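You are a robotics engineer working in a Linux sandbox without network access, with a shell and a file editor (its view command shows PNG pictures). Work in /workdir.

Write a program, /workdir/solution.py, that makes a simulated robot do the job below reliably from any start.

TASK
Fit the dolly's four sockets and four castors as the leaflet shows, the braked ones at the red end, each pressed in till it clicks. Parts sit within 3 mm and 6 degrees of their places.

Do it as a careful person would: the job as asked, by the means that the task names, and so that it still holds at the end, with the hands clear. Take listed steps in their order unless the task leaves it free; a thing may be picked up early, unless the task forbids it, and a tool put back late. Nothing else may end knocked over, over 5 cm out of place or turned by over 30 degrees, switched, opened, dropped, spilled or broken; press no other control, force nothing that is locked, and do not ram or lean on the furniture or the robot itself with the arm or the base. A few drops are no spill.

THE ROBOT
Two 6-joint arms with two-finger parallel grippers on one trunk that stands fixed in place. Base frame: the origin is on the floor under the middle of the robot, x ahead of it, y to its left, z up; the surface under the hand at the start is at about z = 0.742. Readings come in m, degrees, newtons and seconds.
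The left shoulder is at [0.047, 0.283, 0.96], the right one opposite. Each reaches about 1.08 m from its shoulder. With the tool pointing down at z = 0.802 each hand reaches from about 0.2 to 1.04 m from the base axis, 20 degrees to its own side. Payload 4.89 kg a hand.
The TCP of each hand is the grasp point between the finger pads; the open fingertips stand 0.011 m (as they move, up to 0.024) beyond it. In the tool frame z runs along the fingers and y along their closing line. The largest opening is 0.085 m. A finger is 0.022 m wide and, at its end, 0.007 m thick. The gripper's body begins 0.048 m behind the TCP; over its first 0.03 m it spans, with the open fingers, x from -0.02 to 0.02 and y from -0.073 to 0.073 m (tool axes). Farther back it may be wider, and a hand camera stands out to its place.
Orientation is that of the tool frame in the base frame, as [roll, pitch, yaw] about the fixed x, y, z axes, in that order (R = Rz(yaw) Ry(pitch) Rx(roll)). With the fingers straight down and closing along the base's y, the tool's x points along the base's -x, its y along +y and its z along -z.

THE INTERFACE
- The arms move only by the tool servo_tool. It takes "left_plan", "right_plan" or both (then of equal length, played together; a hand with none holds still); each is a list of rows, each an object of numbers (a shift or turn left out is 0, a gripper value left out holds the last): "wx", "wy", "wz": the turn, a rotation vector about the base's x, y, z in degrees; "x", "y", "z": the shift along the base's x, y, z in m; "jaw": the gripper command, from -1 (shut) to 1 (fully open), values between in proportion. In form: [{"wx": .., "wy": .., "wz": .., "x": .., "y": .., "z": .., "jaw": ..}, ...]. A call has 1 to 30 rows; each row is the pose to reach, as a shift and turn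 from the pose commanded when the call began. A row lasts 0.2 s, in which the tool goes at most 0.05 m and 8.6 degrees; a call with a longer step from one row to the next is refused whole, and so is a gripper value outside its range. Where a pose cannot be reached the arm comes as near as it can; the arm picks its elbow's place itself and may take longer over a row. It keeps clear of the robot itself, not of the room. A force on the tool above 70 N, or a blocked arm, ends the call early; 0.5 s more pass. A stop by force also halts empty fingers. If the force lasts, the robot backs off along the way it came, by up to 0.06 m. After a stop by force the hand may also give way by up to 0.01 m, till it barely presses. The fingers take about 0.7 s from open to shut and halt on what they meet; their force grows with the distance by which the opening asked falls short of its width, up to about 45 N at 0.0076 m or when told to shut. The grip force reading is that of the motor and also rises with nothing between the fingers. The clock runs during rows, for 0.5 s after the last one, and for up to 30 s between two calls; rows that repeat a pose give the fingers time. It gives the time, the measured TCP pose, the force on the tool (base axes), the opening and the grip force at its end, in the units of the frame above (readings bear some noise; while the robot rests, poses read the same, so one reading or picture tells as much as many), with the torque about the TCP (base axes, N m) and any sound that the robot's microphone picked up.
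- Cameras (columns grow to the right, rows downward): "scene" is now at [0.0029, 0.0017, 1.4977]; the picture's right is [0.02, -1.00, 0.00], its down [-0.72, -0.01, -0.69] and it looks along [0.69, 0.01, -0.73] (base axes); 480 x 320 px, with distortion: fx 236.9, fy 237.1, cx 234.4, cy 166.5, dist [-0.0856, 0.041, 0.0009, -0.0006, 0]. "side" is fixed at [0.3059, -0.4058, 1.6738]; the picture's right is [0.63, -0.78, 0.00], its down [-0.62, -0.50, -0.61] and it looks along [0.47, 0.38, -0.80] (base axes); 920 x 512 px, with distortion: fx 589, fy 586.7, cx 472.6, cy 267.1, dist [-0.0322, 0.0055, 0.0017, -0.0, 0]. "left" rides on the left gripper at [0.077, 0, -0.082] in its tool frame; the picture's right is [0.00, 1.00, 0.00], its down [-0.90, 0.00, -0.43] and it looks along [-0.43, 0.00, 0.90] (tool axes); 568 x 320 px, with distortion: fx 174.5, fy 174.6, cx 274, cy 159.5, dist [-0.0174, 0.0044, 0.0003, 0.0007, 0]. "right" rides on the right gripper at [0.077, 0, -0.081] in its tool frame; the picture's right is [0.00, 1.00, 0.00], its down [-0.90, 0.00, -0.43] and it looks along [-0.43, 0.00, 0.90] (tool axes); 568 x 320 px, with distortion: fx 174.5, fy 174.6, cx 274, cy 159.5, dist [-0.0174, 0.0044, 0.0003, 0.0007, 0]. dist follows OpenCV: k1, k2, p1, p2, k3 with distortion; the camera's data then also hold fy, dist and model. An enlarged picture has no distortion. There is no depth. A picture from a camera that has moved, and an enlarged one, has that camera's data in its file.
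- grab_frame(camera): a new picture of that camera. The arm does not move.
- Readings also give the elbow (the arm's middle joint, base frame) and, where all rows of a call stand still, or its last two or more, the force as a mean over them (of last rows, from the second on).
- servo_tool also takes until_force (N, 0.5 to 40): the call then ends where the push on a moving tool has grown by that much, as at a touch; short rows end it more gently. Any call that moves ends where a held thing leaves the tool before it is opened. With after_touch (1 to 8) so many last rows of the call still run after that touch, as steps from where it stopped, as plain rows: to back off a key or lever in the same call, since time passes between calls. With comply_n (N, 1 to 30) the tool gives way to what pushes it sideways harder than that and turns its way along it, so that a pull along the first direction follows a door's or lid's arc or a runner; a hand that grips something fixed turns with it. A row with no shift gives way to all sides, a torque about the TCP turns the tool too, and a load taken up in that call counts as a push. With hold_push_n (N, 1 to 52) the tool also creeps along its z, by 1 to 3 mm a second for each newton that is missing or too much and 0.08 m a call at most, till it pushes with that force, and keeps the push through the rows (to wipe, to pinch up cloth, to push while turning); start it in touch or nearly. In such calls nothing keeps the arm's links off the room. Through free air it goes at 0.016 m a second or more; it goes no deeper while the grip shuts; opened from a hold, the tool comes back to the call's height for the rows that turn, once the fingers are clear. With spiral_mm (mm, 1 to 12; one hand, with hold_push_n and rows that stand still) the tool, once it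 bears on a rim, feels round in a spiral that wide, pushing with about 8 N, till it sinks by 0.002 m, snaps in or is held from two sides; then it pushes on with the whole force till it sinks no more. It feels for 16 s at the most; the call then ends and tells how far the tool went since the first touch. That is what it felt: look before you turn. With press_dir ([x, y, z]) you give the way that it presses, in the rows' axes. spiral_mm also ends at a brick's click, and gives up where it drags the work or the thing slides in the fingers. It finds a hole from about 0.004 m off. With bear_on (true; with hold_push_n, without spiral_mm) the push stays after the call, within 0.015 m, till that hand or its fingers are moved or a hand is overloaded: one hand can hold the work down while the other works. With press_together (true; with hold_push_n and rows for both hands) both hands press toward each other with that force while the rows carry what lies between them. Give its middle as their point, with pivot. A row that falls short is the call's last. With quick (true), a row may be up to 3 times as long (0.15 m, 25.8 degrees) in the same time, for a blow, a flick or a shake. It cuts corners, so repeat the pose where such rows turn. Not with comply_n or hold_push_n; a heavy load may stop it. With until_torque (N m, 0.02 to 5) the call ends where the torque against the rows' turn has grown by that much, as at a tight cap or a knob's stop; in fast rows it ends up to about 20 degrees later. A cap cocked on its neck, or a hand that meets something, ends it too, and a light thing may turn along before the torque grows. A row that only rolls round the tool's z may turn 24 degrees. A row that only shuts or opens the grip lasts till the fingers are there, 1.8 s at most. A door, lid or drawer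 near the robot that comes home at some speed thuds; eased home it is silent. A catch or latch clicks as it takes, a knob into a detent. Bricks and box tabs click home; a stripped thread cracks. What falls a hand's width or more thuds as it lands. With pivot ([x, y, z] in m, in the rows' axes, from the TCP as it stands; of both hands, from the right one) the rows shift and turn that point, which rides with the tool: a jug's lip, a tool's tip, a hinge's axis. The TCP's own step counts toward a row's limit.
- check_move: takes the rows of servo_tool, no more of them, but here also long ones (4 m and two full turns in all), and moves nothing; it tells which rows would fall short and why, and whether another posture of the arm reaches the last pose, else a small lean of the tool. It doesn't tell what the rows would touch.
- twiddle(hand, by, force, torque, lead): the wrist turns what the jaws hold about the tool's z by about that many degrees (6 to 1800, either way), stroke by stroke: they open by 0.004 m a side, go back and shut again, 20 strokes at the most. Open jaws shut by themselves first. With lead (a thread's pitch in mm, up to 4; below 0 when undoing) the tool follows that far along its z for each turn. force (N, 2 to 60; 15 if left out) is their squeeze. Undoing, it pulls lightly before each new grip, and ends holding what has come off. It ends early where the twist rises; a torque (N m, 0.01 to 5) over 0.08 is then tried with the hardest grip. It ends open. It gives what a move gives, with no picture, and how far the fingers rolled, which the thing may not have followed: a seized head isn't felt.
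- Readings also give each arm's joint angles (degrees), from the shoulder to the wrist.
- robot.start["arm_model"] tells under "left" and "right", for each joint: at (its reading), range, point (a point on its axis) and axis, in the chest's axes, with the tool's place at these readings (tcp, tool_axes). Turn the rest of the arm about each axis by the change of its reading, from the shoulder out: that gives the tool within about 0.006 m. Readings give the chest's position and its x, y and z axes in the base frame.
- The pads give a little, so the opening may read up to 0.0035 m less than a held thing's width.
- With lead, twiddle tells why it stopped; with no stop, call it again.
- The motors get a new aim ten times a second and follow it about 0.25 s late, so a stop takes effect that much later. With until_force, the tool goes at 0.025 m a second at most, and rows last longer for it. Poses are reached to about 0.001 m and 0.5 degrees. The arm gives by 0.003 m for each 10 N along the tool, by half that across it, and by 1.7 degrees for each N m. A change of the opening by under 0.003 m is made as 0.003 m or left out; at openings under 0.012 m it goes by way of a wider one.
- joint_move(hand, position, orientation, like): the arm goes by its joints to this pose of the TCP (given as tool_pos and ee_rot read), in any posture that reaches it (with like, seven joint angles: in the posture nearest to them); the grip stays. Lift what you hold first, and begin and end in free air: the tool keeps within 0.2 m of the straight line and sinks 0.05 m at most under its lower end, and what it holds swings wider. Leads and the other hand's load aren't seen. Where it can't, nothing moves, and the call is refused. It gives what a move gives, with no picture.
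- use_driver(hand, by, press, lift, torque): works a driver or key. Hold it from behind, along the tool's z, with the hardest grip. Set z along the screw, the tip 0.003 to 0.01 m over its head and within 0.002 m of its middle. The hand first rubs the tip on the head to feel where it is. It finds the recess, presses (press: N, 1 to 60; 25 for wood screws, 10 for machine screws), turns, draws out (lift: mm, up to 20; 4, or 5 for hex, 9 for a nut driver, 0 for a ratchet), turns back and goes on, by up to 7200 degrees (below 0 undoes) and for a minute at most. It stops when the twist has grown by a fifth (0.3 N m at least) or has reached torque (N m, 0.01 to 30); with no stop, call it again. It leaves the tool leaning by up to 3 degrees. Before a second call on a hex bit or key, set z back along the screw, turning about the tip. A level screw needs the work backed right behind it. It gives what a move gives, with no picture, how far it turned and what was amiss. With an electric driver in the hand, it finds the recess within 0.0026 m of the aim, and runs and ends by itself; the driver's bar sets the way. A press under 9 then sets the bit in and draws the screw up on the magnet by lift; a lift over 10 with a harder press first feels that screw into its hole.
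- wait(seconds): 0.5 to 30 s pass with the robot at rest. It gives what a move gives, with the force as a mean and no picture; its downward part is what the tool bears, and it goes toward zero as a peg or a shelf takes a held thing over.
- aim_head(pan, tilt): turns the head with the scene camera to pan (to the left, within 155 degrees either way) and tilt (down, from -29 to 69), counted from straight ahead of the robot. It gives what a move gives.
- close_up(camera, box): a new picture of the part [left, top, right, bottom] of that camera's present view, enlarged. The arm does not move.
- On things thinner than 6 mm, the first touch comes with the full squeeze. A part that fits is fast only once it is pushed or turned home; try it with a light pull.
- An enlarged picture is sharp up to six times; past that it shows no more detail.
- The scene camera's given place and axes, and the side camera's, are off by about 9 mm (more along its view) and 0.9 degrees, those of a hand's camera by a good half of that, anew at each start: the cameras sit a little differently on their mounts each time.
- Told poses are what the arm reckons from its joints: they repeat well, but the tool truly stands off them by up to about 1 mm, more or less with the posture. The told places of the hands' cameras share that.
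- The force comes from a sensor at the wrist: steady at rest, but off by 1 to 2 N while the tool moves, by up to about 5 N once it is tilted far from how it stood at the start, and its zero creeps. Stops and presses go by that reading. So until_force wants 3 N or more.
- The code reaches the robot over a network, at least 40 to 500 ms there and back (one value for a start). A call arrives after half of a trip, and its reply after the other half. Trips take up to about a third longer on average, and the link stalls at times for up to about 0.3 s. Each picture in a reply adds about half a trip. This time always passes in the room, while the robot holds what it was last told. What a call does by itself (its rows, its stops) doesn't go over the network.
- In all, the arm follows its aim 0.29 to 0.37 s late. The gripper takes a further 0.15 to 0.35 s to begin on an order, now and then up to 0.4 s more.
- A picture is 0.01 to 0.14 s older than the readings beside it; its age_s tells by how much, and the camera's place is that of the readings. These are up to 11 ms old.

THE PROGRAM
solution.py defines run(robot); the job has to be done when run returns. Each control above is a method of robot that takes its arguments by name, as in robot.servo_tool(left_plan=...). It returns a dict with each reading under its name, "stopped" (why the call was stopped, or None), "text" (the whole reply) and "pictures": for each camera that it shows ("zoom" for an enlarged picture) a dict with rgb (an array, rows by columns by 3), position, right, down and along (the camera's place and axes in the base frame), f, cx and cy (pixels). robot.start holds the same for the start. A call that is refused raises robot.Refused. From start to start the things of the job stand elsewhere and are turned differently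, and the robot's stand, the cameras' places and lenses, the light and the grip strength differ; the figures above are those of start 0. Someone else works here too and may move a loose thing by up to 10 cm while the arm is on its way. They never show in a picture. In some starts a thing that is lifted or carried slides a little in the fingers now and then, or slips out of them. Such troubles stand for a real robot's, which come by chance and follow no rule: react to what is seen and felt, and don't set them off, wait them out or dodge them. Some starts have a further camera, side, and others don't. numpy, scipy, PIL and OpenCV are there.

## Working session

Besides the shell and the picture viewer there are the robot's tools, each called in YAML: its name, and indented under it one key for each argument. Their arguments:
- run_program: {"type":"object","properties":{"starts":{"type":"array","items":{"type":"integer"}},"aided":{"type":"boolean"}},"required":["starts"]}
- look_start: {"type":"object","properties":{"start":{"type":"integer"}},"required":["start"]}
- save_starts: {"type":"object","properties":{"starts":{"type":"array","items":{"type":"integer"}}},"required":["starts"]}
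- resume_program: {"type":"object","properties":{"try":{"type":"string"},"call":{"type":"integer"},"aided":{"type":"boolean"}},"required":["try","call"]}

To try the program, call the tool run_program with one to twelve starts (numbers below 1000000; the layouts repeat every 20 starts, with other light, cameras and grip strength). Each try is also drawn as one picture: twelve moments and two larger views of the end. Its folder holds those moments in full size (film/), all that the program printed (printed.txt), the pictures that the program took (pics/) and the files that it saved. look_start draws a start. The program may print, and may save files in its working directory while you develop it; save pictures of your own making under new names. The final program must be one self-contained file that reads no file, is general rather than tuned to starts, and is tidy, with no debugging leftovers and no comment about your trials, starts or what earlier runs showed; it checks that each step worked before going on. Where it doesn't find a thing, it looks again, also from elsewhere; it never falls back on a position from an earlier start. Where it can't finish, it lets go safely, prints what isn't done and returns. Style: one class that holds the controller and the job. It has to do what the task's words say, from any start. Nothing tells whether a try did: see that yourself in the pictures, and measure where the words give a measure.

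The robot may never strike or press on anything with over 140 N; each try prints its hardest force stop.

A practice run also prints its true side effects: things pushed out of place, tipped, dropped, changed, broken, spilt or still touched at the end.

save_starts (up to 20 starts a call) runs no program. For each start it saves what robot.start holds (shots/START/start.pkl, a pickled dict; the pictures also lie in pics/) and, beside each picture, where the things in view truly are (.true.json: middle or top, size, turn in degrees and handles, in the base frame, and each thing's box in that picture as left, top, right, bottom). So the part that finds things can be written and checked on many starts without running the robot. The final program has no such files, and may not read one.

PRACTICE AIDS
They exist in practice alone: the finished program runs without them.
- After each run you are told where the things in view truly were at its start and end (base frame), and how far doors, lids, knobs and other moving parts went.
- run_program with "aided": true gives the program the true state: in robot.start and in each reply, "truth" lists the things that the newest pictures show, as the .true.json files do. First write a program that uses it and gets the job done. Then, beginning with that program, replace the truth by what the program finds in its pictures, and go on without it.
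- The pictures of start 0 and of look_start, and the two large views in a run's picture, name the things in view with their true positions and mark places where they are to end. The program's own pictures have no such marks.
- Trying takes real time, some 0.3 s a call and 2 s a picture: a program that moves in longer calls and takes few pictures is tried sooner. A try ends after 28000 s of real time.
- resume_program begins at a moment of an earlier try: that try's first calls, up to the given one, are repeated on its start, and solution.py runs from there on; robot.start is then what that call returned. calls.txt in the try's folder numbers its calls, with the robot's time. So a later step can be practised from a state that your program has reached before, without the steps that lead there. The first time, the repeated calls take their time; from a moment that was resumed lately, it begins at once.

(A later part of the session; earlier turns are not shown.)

```bash
cd /workdir; cat dev/p70_job.py dev/zz_run.py dev/zd.py dev/dbg.py
```

```text
    # ------------------------------------------------------------------ handling the parts

    def confirm(self, hand, thing, spread):
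        """Looks whether a part still is where it was, and corrects its pose a little."""
        view = self.close_up(hand, self.middle(thing), 0.06)
        pose, edges = self.fit(self.shapes[thing["kind"]], thing["pose"], [view], spread, screens=self.placed(self.others(thing)))
        if edges < 0.42:
            self.things = self.others(thing)
            raise RuntimeError(f"a {thing['kind']} part is no longer where it was")
        thing["pose"] = pose

    def take(self, move):
        """Grips a part where it lies."""
        hand, thing, table = move["hand"], move["thing"], self.grasps[move["thing"]["kind"]]
        self.travel(hand, self.backed(thing["pose"] @ move["grasp"], 0.07), move["opening"])
        self.confirm(hand, thing, [0.0007, 0.0007, 0.0003, 0.5, 0.5, 1])
        self.things = self.others(thing)
        grip = thing["pose"] @ move["grasp"]
        self.slide(hand, self.backed(grip, 0.045))
        if self.slide(hand, grip, 7) and self.apart(self.tool(hand), grip)[0] > 0.003:
            self.slide(hand, self.backed(self.tool(hand), 0.05))
            table["cost"][move["number"]] += 1.5
            raise RuntimeError("the fingers met something on the way to a part")
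        self.grip(hand, 0)
        if abs(self.width(hand) - table["width"][move["number"]]) > 0.004:
            self.release(hand, move["opening"])
            table["cost"][move["number"]] += 1.5
            raise RuntimeError("the fingers did not close on the part as they should")
        offset = np.linalg.solve(grip, self.tool(hand))[:3, 3] * [1, 0, 1]
        self.held = {"hand": hand, "kind": thing["kind"], "grasp": move["place grasp"] @ self.pose(pos=offset), "width": self.width(hand)}

    def release(self, hand, opening):
        self.grip(hand, opening)
        self.held = None
        self.slide(hand, self.backed(self.tool(hand), 0.06))

    def held_pose(self):
        return self.tool(self.held["hand"]) @ np.linalg.inv(self.held["grasp"])

    def check_hold(self):
        if self.held and self.width(self.held["hand"]) < min(self.held["width"] / 2, 0.008):
            self.held = None
            raise RuntimeError("the part has slipped out of the fingers")

    def measure_hold(self, view, screens):
        """Finds how the part sits in the fingers now."""
        self.check_hold()
        shape, tool, pose = self.shapes[self.held["kind"]], self.tool(self.held["hand"]), self.held_pose()
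        best, edges = self.fit(shape, pose, [view], [7e-4, 7e-4, 7e-4, 1, 1.5, 1], screens=screens, axes=tool[:3, :3])
        for drop in (0, 0.005, 0.01):
            for turn in (0, -8, 8):
                start = self.raised(tool @ self.pose(self.about(1, turn)) @ np.linalg.inv(self.held["grasp"]), -drop)
                slid, more = self.fit(shape, start, [view], [0.003, 7e-4, 0.003, 2, 8, 2], screens=screens, axes=tool[:3, :3])
                if more - 0.06 > edges:
                    best, edges = slid, more - 0.06
        self.held["grasp"] = np.linalg.solve(best, tool)
        return edges

    def hover(self, place, hole):
        """Brings the held part over a place, and looks how it sits and where the hole is. Gives the place as seen."""
        hand, kind = self.held["hand"], self.held["kind"]
        on_board = np.linalg.solve(self.board["pose"], place)
        for _ in range(3):
            aim = self.raised(place @ self.held["grasp"], 0.05)
            self.travel(hand, aim)
            view = self.close_up(hand, place[:3, 3] + 0.04 * self.UP, 0.065)
            if self.measure_hold(view, []) < 0.3:
                raise RuntimeError("the part does not show in the fingers as it should")
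            if hole is not None:
                view["screens"].append((self.shapes[kind], self.held_pose()))
                if not self.settle(self.board, [view], (5, 3, 2, 1, 0.7)):
                    raise RuntimeError("the board is no longer where it was")
                place = self.board["pose"] @ on_board
            distance, angle = self.apart(aim, self.raised(place @ self.held["grasp"], 0.05))
            if distance < 0.005 and angle < 4:
                break
        return place

    def lay_down(self, opening):
        """Lowers the held part till it touches, and lets go. Gives where its middle is."""
        hand, shape = self.held["hand"], self.shapes[self.held["kind"]]
        self.slide(hand, self.raised(self.tool(hand), self.TABLE - 0.002 - self.carry(self.held_pose(), shape["corners"])[:, 2].min()), 4)
        middle = self.carry(self.held_pose(), [shape["middle"]])[0]
        self.release(hand, opening)
        return middle

    def insert(self, place, hole):
        """Lowers the held part into a hole, and probes round about if it meets the rim."""
        hand, kind = self.held["hand"], self.held["kind"]
        rim = self.SHANK[kind] - self.LET_GO[kind]
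        for probes in (self.PROBES[:7], self.PROBES):
            place = self.hover(place, hole)
            self.slide(hand, self.raised(place @ self.held["grasp"], rim + 0.014))
            for distance, turn in probes:
                aim = self.pose(pos=self.about(2, turn) @ [distance, 0, 0]) @ place @ self.held["grasp"]
                if distance:
                    self.follow(hand, np.array([self.raised(self.tool(hand), 0.004), self.raised(aim, height + 0.004)]))
                self.slide(hand, aim, 10)
                self.check_hold()
                height = (self.tool(hand) - aim)[2, 3]
                if height < rim - 0.009:
                    return
                if height > rim + 0.004:
                    break
            self.slide(hand, self.raised(self.tool(hand), 0.03))
        raise RuntimeError("the part does not go into its hole")

    def twist(self, rot):
        """Turns the held castor in its socket. Tells whether the hand was free to do that."""
        hand, now = self.held["hand"], self.held_pose()
        short = np.degrees(np.arctan2(*(rot.T @ now[:3, 0])[1::-1]))
        relief = self.relief(self.heights(), 0.002, 0)
        for turn in (short, short - np.copysign(360, short)):
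            rots = rot @ self.about(2, np.linspace(turn, 0, int(abs(turn) / 6) + 2))
            way = self.pose(rots, now[:3, 3] + 0.002 * self.UP) @ self.held["grasp"]
            if self.clearance(hand, way, self.width(hand), relief).min() > 0:
                if self.follow(hand, np.concatenate([self.line(self.tool(hand), way[0]), way[1:]])):
                    raise RuntimeError("the castor could not be turned")
                return True
        return False

    def press(self, hand):
        """Pushes straight down, ever harder, till a click is heard, and takes the push off again."""
        start, pushed = self.tool(hand)[2, 3], 0.0
        while not self.clicked and self.force(hand)[2] < 56 and pushed < 0.055:
            step = float(np.clip((60 - self.force(hand)[2]) / 7000, 0.002, 0.008))
            if self.call("servo_tool", **{hand + "_plan": [{"z": -step / 2}, {"z": -step}, {"z": -step}]})["stopped"]:
                return
            pushed += step
        back = float(np.clip(self.tool(hand)[2, 3] - start + pushed, 0, 0.05))
        self.call("servo_tool", **{hand + "_plan": [{"z": back / 2}, {"z": back}, {"z": back}]})

    def press_on(self, thing):
        """Presses a part that stands in its hole with the shut fingertips."""
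        kind, hole = thing["kind"], self.hole_of(thing)
        crown = self.FLANGE * self.UP if kind == "socket" else self.AXLE + self.WHEEL * self.UP
        tilts = np.repeat([0, -12, 12, -25, 25, -38, 38], 12)
        rots = self.about(2, np.tile(np.arange(0, 360, 30), 7)) @ self.about(1, tilts) @ self.DOWN
        edges = np.c_[-np.sign(rots[:, 2, 0]) * (tilts != 0) * 0.009, 0 * tilts, np.full(len(tilts), self.fingertips(0))]
        offsets = -np.einsum("nij,nj->ni", rots, edges)
        offsets[:, :2] += (kind == "socket") * edges[:, :1] * rots[:, :2, 0]
        poses = self.pose(rots, self.carry(self.home(kind, hole), [crown]) + offsets)
        relief = self.relief(self.heights(thing), 0.004, 0.002)
        costs = np.array([2 * self.effort(hand, poses) + np.where(self.clearance(hand, poses, 0, relief) > 0, 0, np.inf)
                          + np.nan_to_num(np.abs(self.joints(hand, poses) - self.joints(hand, self.tool(hand))).max(1)) / 300
                          for hand in self.SIDE])
        if not np.isfinite(costs).any():
            raise RuntimeError("the part is out of reach for pressing")
        number, best = np.unravel_index(costs.argmin(), costs.shape)
        hand, before = list(self.SIDE)[number], thing["pose"]
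        self.travel(hand, self.raised(poses[best], 0.055), 0)
        self.confirm(hand, thing, [0.001, 0.001, 0.003, 1, 1, 1])
        aim = self.pose(pos=(thing["pose"] - before)[:3, 3] * [0.5, 0.5, 0]) @ poses[best]
        self.slide(hand, self.raised(aim, 0.022))
        if self.slide(hand, self.raised(aim, -0.004), 5):
            self.press(hand)
        thing["pose"] = before
        self.note_click(thing)
        self.slide(hand, self.raised(aim, 0.05))
        if not thing.get("fitted"):
            raise RuntimeError("the part did not click")

    def carry_out(self, move):
        """Takes a part to its next place, and presses it home if that is its last."""
        hand, thing, hole = move["hand"], move["thing"], move["hole"]
        kind, rot, in_place = thing["kind"], move["place"][:3, :3], hole is not None and hole == self.hole_of(thing)
        self.take(move)
        if not (in_place and self.twist(rot)):
            self.slide(hand, self.raised(self.tool(hand), 0.045))
            self.check_hold()
            if hole is None:
                place = self.hover(move["place"], None)
                self.slide(hand, self.raised(place @ self.held["grasp"], 0.015))
                if not self.examine(self.lay_down(move["release"])):
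                    raise RuntimeError("the part is not where it was laid")
                return
            self.insert(move["place"], hole)
        if move["last"] and self.grasps[kind]["firm"][move["number"]] and self.slide(hand, self.raised(self.tool(hand), -0.014), 6):
            self.press(hand)
        thing["pose"] = self.pose(rot, self.home(kind, hole)[:3, 3] + 0.001 * self.UP)
        self.things.append(thing)
        self.note_click(thing)
        self.release(hand, move["release"])
        if move["last"] and not thing.get("fitted"):
            self.press_on(thing)

    def note_click(self, thing):
        """Counts a part as fitted if a click was heard since it was taken up."""
        if self.clicked:
            hole = self.hole_of(thing)
            thing.update(fitted=True, pose=self.home(thing["kind"], hole))
            self.fitted[thing["kind"], hole] = thing
            self.clicked = False

    def put_down(self):
        """Lays whatever is held on a bare part of the table, or else where it is."""
        hand, kind = self.held["hand"], self.held["kind"]
        heights = self.heights()
        places = self.resting_places(kind, heights)
        if kind == "socket":
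            places = (places[:, None] @ self.pose(self.about(2, np.arange(0, 360, 15)))).reshape(-1, 4, 4)
        poses, opening = places @ self.held["grasp"], self.width(hand) + 0.016
        sunk = np.maximum(-self.clearance(hand, poses, opening, self.relief(heights, 0.003, 0.002)), 0)
        with suppress(RuntimeError):
            self.check_hold()
            self.slide(hand, self.raised(self.tool(hand), 0.03))
            self.travel(hand, self.raised(poses[np.argmin(np.minimum(self.effort(hand, poses), 20) + 500 * sunk)], 0.05))
        if self.held:
            self.lay_down(opening)

    # ------------------------------------------------------------------ the job

    def undone(self):
        """The kind and the hole of each part that is still to be fitted, in the leaflet's order."""
        return [(kind, hole) for kind, holes in self.HOMES.items() for hole in holes if (kind, hole) not in self.fitted]

    def assemble(self):
        """The leaflet's steps in their order: the sockets, the braked castors, the plain castors."""
        for _ in range(40):
            if not self.undone():
                return
            kind, self.clicked = self.undone()[0][0], False
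            standing = [thing for thing in self.loose("socket") if self.hole_of(thing) is not None]
            if standing:
                self.press_on(standing[0])
            elif self.loose(kind):
                self.carry_out(self.next_move(kind))
            else:
                raise RuntimeError(f"a {kind} part was not found")

    def run(self):
        setbacks = 0
        while self.undone() and setbacks < self.SETBACKS:
            count = len(self.fitted)
            try:
                if self.held:
                    self.put_down()
                self.survey()
                self.assemble()
            except (RuntimeError, self.robot.Refused) as setback:
                print(f"Setback: {setback}.")
            setbacks = 1 if len(self.fitted) > count else setbacks + 1
        with suppress(RuntimeError, self.robot.Refused):
            if self.held:
                self.put_down()
        for hand in self.SIDE:
            with suppress(RuntimeError, self.robot.Refused):
                self.rest(hand)
        for kind, hole in self.undone():
            print(f"Not done: the {kind} part at hole {hole + 1} is not fitted.")


def run(robot):
    DollyJob(robot).run()
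def run(robot):
    import io, contextlib
    out = io.StringIO()
    with contextlib.redirect_stdout(out):
        d = Dbg(robot); d.go()
    open('notes.txt', 'w').write(out.getvalue())
    lines = out.getvalue().split('\n')
    print('\n'.join(l[:150] for l in lines if l.startswith(('Setback', 'Not done', 'Traceback')) or 'Error' in l or ' END ' in l and 0))


import pickle, time, traceback, sys, copy
np.set_printoptions(precision=4, suppress=True, linewidth=170)
KIND = {'dolly board': 'board', 'castor holder': 'rack', 'socket holder': 'pegs', 'dolly leaflet': 'leaflet', 'castor socket': 'socket', 'braked castor': 'braked', 'plain castor': 'plain'}
STATE = ('mount', 'calibrated', 'things', 'surveys', 'surveyed', 'worktop', 'board', 'fitted', 'held', 'clicked')
class Dbg(DollyJob):
    n = 0
    def __init__(self, robot):
        self.log = []; self.truth = robot.start.get('truth'); self.marks = {}; self.peak = 0
        if not all(h in robot.start.get('pictures', {}) for h in ('left', 'right', 'scene')):
            st = dict(robot.grab_frame(camera='scene')); pics = dict(st['pictures'])
            for h in ('left', 'right'): pics.update(robot.grab_frame(camera=h)['pictures'])
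            st.update(robot.wait(seconds=0.5)); st['pictures'] = pics; self.n = 4
            class Shim:
                start = st
                def __getattr__(s, k): return getattr(robot, k)
            super().__init__(Shim())
        else: super().__init__(robot)
    def say(self, *a): print('%4d %4.0f' % (self.n, self.reading['t']), *a)
    def call(self, control, **k):
        try: r = super().call(control, **k)
        except self.robot.Refused as e:
            self.say('REFUSED', control, e); raise
        self.n += 1
        if r.get('truth'): self.truth = r['truth']
        extra = [l for l in r['text'].split('\n') if not l.startswith(('stop', 't:', 'left_', 'right_', 'chest', 'head pan', 'left joints', 'right joints'))]
        if control in ('servo_tool', 'wait') and (extra or r.get('stopped')):
            h = 'left' if 'left_plan' in k else 'right'
            self.say('     ', sys._getframe(1).f_code.co_name, (r.get('stopped') or '')[:75], extra, np.array(r[h + '_tool_pos']), 'F', np.round(r[h + '_contact_force']).astype(int), 'w', r[h + '_grip_width'])
        return r
    def close_up(self, hand, point, radius):
        v = super().close_up(hand, point, radius); v['n'] = self.n
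        f, names = sys._getframe(1), []
        while f and len(names) < 6: names.append(f.f_code.co_name); f = f.f_back
        self.log.append(dict({k: x for k, x in v.items() if k not in ('image', 'screens', 'odds')}, point=np.array(point), mount=self.mount[hand].copy(), truth=self.truth,
                             tool=self.tool(hand), width=self.width(hand), tag=names, things=copy.deepcopy(self.things), held=copy.deepcopy(self.held)))
        return v
    def save(self): pickle.dump(self.log, open('log.pkl', 'wb')); pickle.dump(self.marks, open('marks.pkl', 'wb'))
    def st(self, h, tag=''):
        r = self.reading
        self.say('   ', tag, np.array(r[h + '_tool_pos']), 'F', np.round(r[h + '_contact_force']).astype(int), 'M', np.round(r[h + '_ft_torque'], 1), 'w', r[h + '_grip_width'])
    def desc(self, th):
        P = th['pose']; p = self.middle(th); s = '%s %s tilt %.0f yaw %.1f' % (th['kind'], p, self.angle(P[:3, 2], self.UP), np.degrees(np.arctan2(P[1, 0], P[0, 0])))
        c = [t for t in self.truth or [] if KIND.get(t['name']) == th['kind']]
        if c:
            t = min(c, key=lambda t: np.linalg.norm(np.array(t['centre']) - p))
            s += ' | err %s tilt %s yaw %s' % (np.round(1000 * (p - t['centre']), 1), t.get('tilt'), t.get('yaw'))
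        return s
    def fit(self, *a, **k):
        r = super().fit(*a, **k); self.last = r[1]; return r
    def furnish(self, views):
        super().furnish(views)
        for th in self.things[:4]: self.say(' furn', self.desc(th))
    def calibrate(self, hand):
        super().calibrate(hand); self.say(' calib', hand, round(self.last, 2), self.mount[hand][:3, 3], self.desc(self.board))
    def examine(self, point, *a):
        th = super().examine(point, *a); self.say(' examine', point, th and self.desc(th)); return th
    def confirm(self, hand, thing, *a):
        b = thing['pose']
        try: return super().confirm(hand, thing, *a)
        finally: self.say('  confirm', round(self.last, 2), np.round(1000 * (thing['pose'] - b)[:3, 3], 1), self.desc(thing))
    def take(self, move):
        super().take(move); self.st(move['hand'], 'took')
    def measure_hold(self, *a):
        b = self.held_pose(); e = super().measure_hold(*a); d, ang = self.apart(b, self.held_pose())
        self.say('  hold', round(e, 2), 'moved %.1f mm %.1f deg' % (1000 * d, ang), self.desc({'kind': self.held['kind'], 'pose': self.held_pose()})); return e
    def settle(self, thing, *a):
        b = thing['pose']; ok = super().settle(thing, *a)
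        self.say('  settle', thing['kind'], round(self.last, 2), np.round(1000 * (thing['pose'] - b)[:3, 3], 1), round(self.apart(thing['pose'], b)[1], 2)); return ok
    def insert(self, *a):
        super().insert(*a); self.st(self.held['hand'], 'inserted')
    def press(self, hand):
        self.st(hand, 'press from'); super().press(hand); self.st(hand, 'pressed %s' % self.clicked)
    def next_move(self, kind):
        self.marks[self.n] = copy.deepcopy({k: getattr(self, k) for k in STATE if k != 'worktop'} | {'worktop': self.worktop['corners']})
        m = super().next_move(kind); th = m['thing']; tb = self.grasps[th['kind']]
        T = th['pose'] @ m['grasp']; T2 = m['place'] @ m['place grasp']
        self.say('MOVE', th['kind'], self.middle(th), m['hand'], 'cost', round(m['cost'], 1), 'w', tb['width'][m['number']], 'op', round(m['opening'], 3), 'tilts', round(self.angle(-T[:3, 2], self.UP)), round(self.angle(-T2[:3, 2], self.UP)), 'hole', m['hole'], m['last'])
        return m
    def survey(self, *a):
        self.say('SURVEY', *a); super().survey(*a)
    def go(self):
        try: self.run()
        except Exception: traceback.print_exc(file=sys.stdout)
        finally: self.save(); self.say('END', sorted(self.fitted))
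```

```bash
cd /workdir; cat dev/p30_arm.py dev/p40_room.py dev/p50_look.py
```

```text
    # ------------------------------------------------------------------ the arms

    def call(self, control, **arguments):
        reply = getattr(self.robot, control)(**arguments)
        if "left_tool_pos" in reply:
            self.reading = reply
        self.clicked |= bool(re.search(r"heard:.*(snap|click)", reply["text"]))
        return reply

    def tool(self, hand):
        rot = Rotation.from_euler("xyz", self.reading[hand + "_ee_rot"], degrees=True).as_matrix()
        return self.pose(rot, self.reading[hand + "_tool_pos"])

    def width(self, hand):
        return self.reading[hand + "_grip_width"]

    def force(self, hand):
        return np.array(self.reading[hand + "_contact_force"])

    def arm_root(self, hand):
        return np.array([0.06, 0.42 * self.SIDE[hand], 0.96])

    def joints(self, hand, poses):
        """Joint angles for tool poses, with the elbow up; not a number where a pose is out of reach."""
        side, x, z = self.SIDE[hand], poses[..., :3, 0], poses[..., :3, 2]
        wrist = poses[..., :3, 3] - 0.242 * z - self.arm_root(hand)
        with np.errstate(invalid="ignore"):
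            heading = np.arctan2(wrist[..., 1], wrist[..., 0]) + side * np.arcsin(0.134 / np.hypot(wrist[..., 0], wrist[..., 1]))
            ahead = np.stack([np.cos(heading), np.sin(heading), 0 * heading], -1)
            across = np.cross(self.UP, ahead)
            link = self.unit(np.cross(z, across))
            out, rise = np.sum((wrist - 0.1 * link) * ahead, -1), (wrist - 0.1 * link)[..., 2]
            elbow = np.arccos((out ** 2 + rise ** 2 - 0.425 ** 2 - 0.392 ** 2) / (2 * 0.425 * 0.392))
            shoulder = np.arctan2(out, rise) - np.arctan2(0.392 * np.sin(elbow), 0.425 + 0.392 * np.cos(elbow))
            angles = np.degrees(np.stack([
                -side * heading, shoulder, elbow, shoulder + elbow - np.arctan2(-link[..., 2], np.sum(link * ahead, -1)),
                np.arccos(np.clip(side * np.sum(z * across, -1), -1, 1)),
                side * np.arctan2(-np.sum(x * np.cross(link, z), -1), -np.sum(x * link, -1))], -1))
        return angles

    def reachable(self, hand, poses, margin=0):
        angles = self.joints(hand, poses)
        return np.all((angles > self.LIMITS[0] + margin) & (angles < self.LIMITS[1] - margin), -1)

    def arm_frames(self, hand, angles):
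        """For joint angles: the tool's poses, the elbow's places and the frames at the forearm's end."""
        side = self.SIDE[hand]
        base, shoulder, elbow, pitch, lean, roll = np.moveaxis(angles, -1, 0)
        plane = self.about(2, -side * base)
        bend = self.arm_root(hand) + plane @ self.about(1, shoulder) @ [0, 0, 0.425]
        end = bend + plane @ self.about(1, shoulder + elbow) @ [0, 0, 0.392]
        wrist = plane @ self.about(1, shoulder + elbow - pitch)
        rot = wrist @ self.about(0, side * (90 - lean)) @ self.about(2, side * roll) @ self.DOWN
        return self.pose(rot, end + wrist @ [0.1, -0.134 * side, 0] + 0.242 * rot[..., 2]), bend, self.pose(wrist, end)

    def line(self, start, end, step=0.04):
        """Poses along the straight way between two poses."""
        spin = Rotation.from_matrix(end[:3, :3] @ start[:3, :3].T).as_rotvec()
        shift = end[:3, 3] - start[:3, 3]
        count = int(np.ceil(max(np.linalg.norm(shift) / step, np.degrees(np.linalg.norm(spin)) / 7.5, 1)))
        share = np.arange(1, count + 1)[:, None] / count
        return self.pose(self.turn(share * spin) @ start[:3, :3], start[:3, 3] + share * shift)

    def swing(self, hand, start, end):
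        """Poses along the way on which all joints turn evenly, a row apart."""
        first, last = self.joints(hand, np.array([start, end]))
        poses = self.arm_frames(hand, first + np.linspace(0, 1, 241)[:, None] * (last - first))[0]
        spins = Rotation.from_matrix(poses[1:, :3, :3] @ poses[:-1, :3, :3].transpose(0, 2, 1)).magnitude()
        rows = np.cumsum(np.maximum(np.linalg.norm(np.diff(poses[:, :3, 3], axis=0), axis=1) / 0.04, np.degrees(spins) / 7))
        marks = np.linspace(0, rows[-1], int(rows[-1]) + 2)[1:-1]
        return np.concatenate([poses[1 + np.searchsorted(rows, marks)], [end]])

    def follow(self, hand, poses, opening=None, **options):
        """Leads the tool through poses. Gives the reason why it was stopped, if it was."""
        start = self.tool(hand)
        poses = np.concatenate([poses, poses[-1:]])
        for first in range(0, len(poses), 30):
            batch = poses[first:first + 30]
            spins = Rotation.from_matrix(batch[:, :3, :3] @ start[:3, :3].T).as_rotvec(degrees=True)
            rows = [dict(zip(("x", "y", "z", "wx", "wy", "wz"), map(float, row)))
                    for row in np.c_[batch[:, :3, 3] - start[:3, 3], spins]]
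            if opening is not None:
                rows[0]["jaw"] = self.jaw(opening)
            stopped = self.call("servo_tool", **{hand + "_plan": rows}, **options)["stopped"]
            if stopped:
                return stopped
            start = batch[-1]
        return None

    def jaw(self, opening):
        return float(np.clip(2 * opening / self.OPEN - 1, -1, 1))

    def grip(self, hand, opening):
        self.call("servo_tool", **{hand + "_plan": [{"jaw": self.jaw(opening)}]})

    # ------------------------------------------------------------------ taking pictures

    def told_pose(self, picture):
        axes = np.array([picture["right"], picture["down"], picture["along"]], float).T
        return self.pose(Rotation.from_matrix(axes).as_matrix(), picture["position"])

    def close_up(self, hand, point, radius):
        """An enlarged view from a hand's camera of the ball round a point."""
        lens = self.lens[hand]
        local = np.linalg.solve(self.tool(hand) @ self.seat[hand] @ self.mount[hand], [*point, 1])[:3]
        size = np.array(lens["rgb"].shape[1::-1])
        share = lens["f"] * radius * np.linalg.norm(local) / local[2] ** 2 / size[1]
        half = size * np.clip(share, 1 / 12, 1 / 2)
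        middle = np.clip(np.array([lens["cx"], lens["cy"]]) + lens["f"] * local[:2] / local[2], half, size - half)
        box = [float(side) for side in (*(middle - half), *(middle + half))]
        view = self.view_of(hand, self.call("close_up", camera=hand, box=box)["pictures"]["zoom"])
        view["screens"] = [(self.hand_shape(self.width(hand)), self.tool(hand))]
        return view

    def vantage(self, hand, point, rot, distance, below=0.0):
        """Tool poses from which a point lies so far from the camera and so many degrees below its axis."""
        camera = self.seat[hand] @ self.mount[hand]
        sight = camera[:3, 3] + distance * camera[:3, :3] @ self.about(0, -below) @ self.UP
        return self.pose(rot, point - rot @ sight)


    # ------------------------------------------------------------------ keeping clear of what stands on the table

    def heights(self, without=None):
        """A map of how high the things on the table stand."""
        heights = np.full(np.rint((self.AREA[1] - self.AREA[0]) / self.CELL).astype(int), self.TABLE, np.float32)
        for shape, pose in self.placed(self.others(without)):
            corners = self.carry(pose, shape["corners"])
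            bounds = (np.array([corners.min(0), corners.max(0)])[:, :2] - self.AREA[0]) / self.CELL + [[-1], [2]]
            low, high = bounds.clip(0, heights.shape).astype(int)
            cells = np.mgrid[low[0]:high[0], low[1]:high[1]].reshape(2, -1)
            places, top = self.AREA[0] + cells.T * self.CELL, corners[:, 2].max()
            ends = [self.carry(np.linalg.inv(pose), np.c_[places, np.full(len(places), z)]) for z in (top, self.TABLE)]
            shares = self.pierce(shape, *ends, -self.CELL / 4).min(1)
            heights[tuple(cells)] = np.maximum(heights[tuple(cells)], top - shares * (top - self.TABLE))
        return heights

    def others(self, thing):
        return [other for other in self.things if other is not thing]

    def relief(self, heights, aside, above):
        """For each size of ball, a map of how high its centre has to stay to keep those margins."""
        maps = []
        for radius in self.RADII:
            step = max(int((radius + aside) / self.CELL / 5), 1)
            coarse = cv2.dilate(heights, np.ones((step, step), np.uint8))[::step, ::step]
            span = (1.04 * radius + aside) / self.CELL / step
            out = np.hypot(*np.mgrid[-int(span):int(span) + 1, -int(span):int(span) + 1]) / span
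            lowest = np.max([cv2.dilate(coarse, np.uint8(out <= outer)) + (1.04 * radius + above) * np.sqrt(1 - inner ** 2)
                             for inner, outer in ((0, 0.55), (0.55, 0.85), (0.85, 1))], 0)
            maps.append((lowest, self.CELL * step))
        return maps

    def headroom(self, relief, centres, radii):
        """How far the lowest of some balls stays over the relief."""
        sizes = np.searchsorted(self.RADII, radii - 1e-6)
        least = np.inf
        for size in np.unique(sizes):
            lowest, cell = relief[size]
            chosen = centres[..., sizes == size, :]
            cells = np.clip((chosen[..., :2] - self.AREA[0]) / cell + 0.5, 0, np.array(lowest.shape) - 1).astype(int)
            least = np.minimum(least, (chosen[..., 2] - lowest[cells[..., 0], cells[..., 1]]).min(-1))
        return least

    def clearance(self, hand, poses, width, relief, load=()):
        """How far arm, hand and load stay over the relief at each tool pose; below zero where it is out of reach."""
        result = np.full(poses.shape[:-2], -1.0)
        able = self.reachable(hand, poses)
        poses = poses[able]
        if len(poses):
            _, elbow, wrist = self.arm_frames(hand, self.joints(hand, poses))
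            across = -0.134 * self.SIDE[hand]
            arm = np.concatenate([self.carry(wrist, [(0, 0, 0), (0, across / 2, 0), (0, across, 0), (0.1, across, 0)]),
                                  elbow[:, None] + np.linspace(0, 0.8, 4)[:, None] * (wrist[:, :3, 3] - elbow)[:, None]], 1)
            centres, radii = self.hand_balls(width)
            centres, radii = np.array([*centres, *load]), np.append(radii, np.zeros(len(load)))
            result[able] = np.minimum(self.headroom(relief, self.carry(poses, centres), radii),
                                      self.headroom(relief, arm, np.full(arm.shape[1], self.RADII[-1])))
        return result

    def load(self, hand):
        """Points of what a hand holds, in its tool frame."""
        if not self.held or self.held["hand"] != hand:
            return ()
        return self.carry(np.linalg.inv(self.held["grasp"]), self.shapes[self.held["kind"]]["corners"][::3])

    def route(self, hand, end, width):
        """A free way for the tool to a pose: up a little, across, and down."""
        heights, load = np.maximum(self.heights(), 0 if self.surveyed else self.TABLE + self.TALLEST), self.load(hand)
        tight, wide = self.relief(heights, 0, 0), self.relief(heights, 0.015, 0.015)

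        def climbs(pose):
            inward = self.unit((self.arm_root(hand) - pose[:3, 3]) * [1, 1, 0])
            ways = [pose[None]] + [np.array([pose, *self.line(pose, self.pose(pos=rise * (self.UP + back * inward)) @ pose)])
                                   for rise in (0.03, 0.07, 0.12, 0.2, 0.3) for back in (0, 0.8)]
            floor = min(self.clearance(hand, pose[None], width, tight, load)[0], 0)
            return [way for way in ways if self.clearance(hand, way, width, tight, load).min() >= floor
                    and self.clearance(hand, way[-1:], width, wide, load)[0] > 0]

        ends = climbs(end)
        pairs = [(first, last) for first in climbs(self.tool(hand)) for last in ends]
        for first, last in sorted(pairs, key=lambda pair: pair[0][-1, 2, 3] + pair[1][-1, 2, 3]):
            across = self.swing(hand, first[-1], last[-1])
            if self.clearance(hand, across, width, wide, load).min() > 0:
                return np.concatenate([first[1:], across, last[-2::-1]])
        raise RuntimeError(f"there is no free way for the {hand} hand")

    def cross(self, hand, end, opening=None):
        stopped = self.follow(hand, self.route(hand, end, max(self.width(hand), opening or 0)), opening)
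        self.check_hold()
        if stopped or self.apart(self.tool(hand), end)[0] > 0.01:
            raise RuntimeError(f"the {hand} hand did not arrive ({stopped})")

    def rest(self, hand):
        pose = self.pose(self.DOWN, [0.43, 0.57 * self.SIDE[hand], 1.08])
        if self.apart(self.tool(hand), pose)[0] > 0.03:
            self.cross(hand, pose)

    def travel(self, hand, end, opening=None):
        """Takes a hand through free air to a pose, after the other hand has made way."""
        self.rest("left" if hand == "right" else "right")
        self.cross(hand, end, opening)

    def slide(self, hand, end, until_force=None):
        """Moves the tool straight to a pose, by touch if a force is given. Tells whether it was stopped."""
        if until_force:
            return bool(self.follow(hand, self.line(self.tool(hand), end, 0.004), until_force=until_force))
        return bool(self.follow(hand, self.line(self.tool(hand), end, 0.02)))

    # ------------------------------------------------------------------ looking over the table

    def middle(self, thing):
        return self.carry(thing["pose"], [self.shapes[thing["kind"]]["middle"]])[0]

    def home(self, kind, hole):
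        """The pose of a part that is fitted at a hole of the board."""
        return self.board["pose"] @ self.pose(pos=self.HOLES[hole] + (kind != "socket") * self.FLANGE * self.UP)

    def hole_of(self, thing):
        """The hole in which a part stands, if any."""
        for hole in range(len(self.HOLES)):
            offset = (thing["pose"] - self.home(thing["kind"], hole))[:3, 3]
            if np.hypot(*offset[:2]) < 0.005 and offset[2] < 0.018 and self.angle(thing["pose"][:3, 2], self.UP) < 12:
                return hole
        return None

    def loose(self, kind):
        return [thing for thing in self.things if thing["kind"] == kind and not thing.get("fitted")]

    def move_board(self, pose):
        """Takes over a new pose for the board and for what is fitted to it."""
        self.board["pose"] = pose
        for (kind, hole), thing in self.fitted.items():
            thing["pose"] = self.home(kind, hole)

    def vantages(self, hand, point, count):
        """Tool poses for looking at a point from well differing sides."""
        heights = np.maximum(self.heights(), self.TABLE + self.TALLEST)
        rots = self.about(2, np.arange(0, 360, 30))[:, None] @ self.about(1, np.array([25, 10, -10, -30, -45])) @ self.DOWN
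        poses = np.concatenate([self.vantage(hand, point, rots.reshape(-1, 3, 3), distance, below)
                                for below in (0, -22) for distance in (0.22, 0.27, 0.34)])
        poses = poses[self.reachable(hand, poses, 4) & (self.clearance(hand, poses, self.OPEN, self.relief(heights, 0.02, 0.008)) > 0)]
        eyes = (poses @ self.seat[hand])[:, :3, 3]
        sights = self.unit(eyes - point)
        rays = point + np.linspace(0.05, 0.2, 12)[:, None] * sights[:, None]
        hidden = self.headroom(self.relief(self.heights(), 0.005, 0), rays, np.zeros(12)) < 0
        cost = 8 * np.linalg.norm(eyes - point, axis=1) + 2 * hidden + (self.angle(sights, self.UP) / 58) ** 4
        angles, now, chosen = self.joints(hand, poses), self.joints(hand, self.tool(hand)), []
        while len(chosen) < min(count, len(poses)):
            best = np.argmin(cost + np.nan_to_num(np.abs(angles - now).max(1)) / 300)
            chosen.append(poses[best])
            cost, now = cost + 3 * np.exp(-(self.angle(sights, sights[best]) / 42) ** 2), angles[best]
        return chosen

    def look(self, hand, pose, point, radius):
        self.travel(hand, pose, self.OPEN)
        return self.close_up(hand, point, radius)

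    def overview(self, variant):
        """Views of the whole worktop from above; each variant looks from other places."""
        views = []
        for hand, side in self.SIDE.items():
            for y in (0.52, 0.28, 0.04):
                point = np.array([0.72 - 0.1 * (variant % 3), side * (y - 0.07 * (variant % 2)), self.TABLE])
                pose = self.vantage(hand, point, self.about(2, 90 * side) @ self.DOWN, 0.46, -12)
                views.append(self.look(hand, pose, [0.76, *point[1:]], 0.24))
        return views

    def calibrate(self, hand):
        """Finds how a hand's camera sits on its mount from looks at one block of the board."""
        relief = self.relief(np.maximum(self.heights(), self.TABLE + self.TALLEST), 0.03, 0.008)
        looks = ((0, 0, 0.2, -25), (0, -30, 0.2, 0), (90, 0, 0.2, 15), (90, 25, 0.2, -10), (-90, -20, 0.22, -20), (-90, 20, 0.2, 10))
        choices = []
        for block in self.carry(self.board["pose"], self.HOLES):
            poses = np.array([self.vantage(hand, block, self.about(2, yaw) @ self.about(1, tilt) @ self.DOWN, distance, below)
                              for yaw, tilt, distance, below in looks])
            poses = poses[self.clearance(hand, poses, self.OPEN, relief) > 0]
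            choices.append((len(poses) - np.linalg.norm(block[:2] - [0.65, 0.1 * self.SIDE[hand]]), block, poses))
        _, block, poses = max(choices, key=lambda choice: choice[0])
        views = [self.look(hand, pose, block, 0.055) for pose in poses]
        pose, edges = self.fit(self.shapes["board"], self.board["pose"], views, [0.01, 0.01, 3e-4, 0.01, 0.01, 3],
                               (3, 3, 3, 2, 1.2, 0.8, 0.6), search=16, calibrate=True)
        if edges < 0.5:
            self.mount[hand] = np.eye(4)
            raise RuntimeError("the board does not show where it was expected")
        self.move_board(pose)
        self.calibrated.add(hand)

    def settle(self, thing, views, reaches):
        """Corrects a large thing's pose a little. Tells whether the views bear it out."""
        pose, edges = self.fit(self.shapes[thing["kind"]], thing["pose"], views, [0.003, 0.003, 1e-5, 0.01, 0.01, 0.5], reaches,
                               self.placed(self.others(thing)))
        if edges > 0.4:
            thing["pose"] = pose
            self.move_board(self.board["pose"])
        return edges > 0.4

    def examine(self, point):
        """Looks closely at a place and notes the part that lies there."""
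        hand = "left" if point[1] > 0 else "right"
        views = [self.look(hand, pose, point, 0.07) for pose in self.vantages(hand, point, 3)]
        spots = self.spots(views, point - 0.045, point + 0.045, 0.003) if views else []
        thing = self.find_part(min(spots, key=lambda spot: np.linalg.norm(spot - point)), views) if len(spots) else None
        if thing:
            self.things.append(thing)
            for holder in self.things:
                if holder["kind"] in ("rack", "pegs") and np.linalg.norm(self.middle(holder) - point) < 0.16:
                    self.settle(holder, views, (3, 2, 1, 0.7))
        return thing

    def missing(self):
        """How many parts have not been seen."""
        return sum(max(count - sum(thing["kind"] == kind for thing in self.things), 0) for kind, count in self.PARTS.items())

    def furnish(self, views):
        """Finds the table's edge and the large things on it, and keeps the known parts that still show."""
        before, self.things = self.things, []
        self.find_worktop(views)
        for kind in ("board", "leaflet", "rack", "pegs"):
            thing = self.find_furniture(kind, views)
            if thing is None and kind in ("leaflet", "board"):
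                self.things = before
                raise RuntimeError(f"the {kind} was not found")
            self.things += [thing] if thing else []
        self.board = self.things[0]
        self.things += self.fitted.values()
        self.move_board(self.board["pose"])
        odds = [self.odds(view, self.printed()) for view in views]
        self.things += [thing for thing in before if thing["kind"] in self.PARTS and not thing.get("fitted")
                        and self.support(self.shapes[thing["kind"]], thing["pose"][None], views, odds)[0] > 4e-4]

    def survey(self):
        """Finds the board, the holders, the leaflet and every loose part."""
        self.surveyed = False
        self.surveys += 1
        views = self.overview(self.surveys - 1)
        self.furnish(views)
        for hand in sorted(self.SIDE.keys() - self.calibrated, reverse=True):
            self.calibrate(hand)
            if self.calibrated == self.SIDE.keys():
                self.furnish(views)
        visited, side = [], 1
        while self.missing() and len(visited) < 14:
            spots = [spot for spot in self.spots(views, *self.AREA, 0.004)
                     if all(np.linalg.norm((spot - place)[:2]) > 0.02 for place in visited)]
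            if not spots:
                break
            visited.append(next((spot for spot in spots[:self.missing()] if spot[1] * side > 0), spots[0]))
            side = np.sign(visited[-1][1])
            self.examine(visited[-1])
        self.surveyed = True
```

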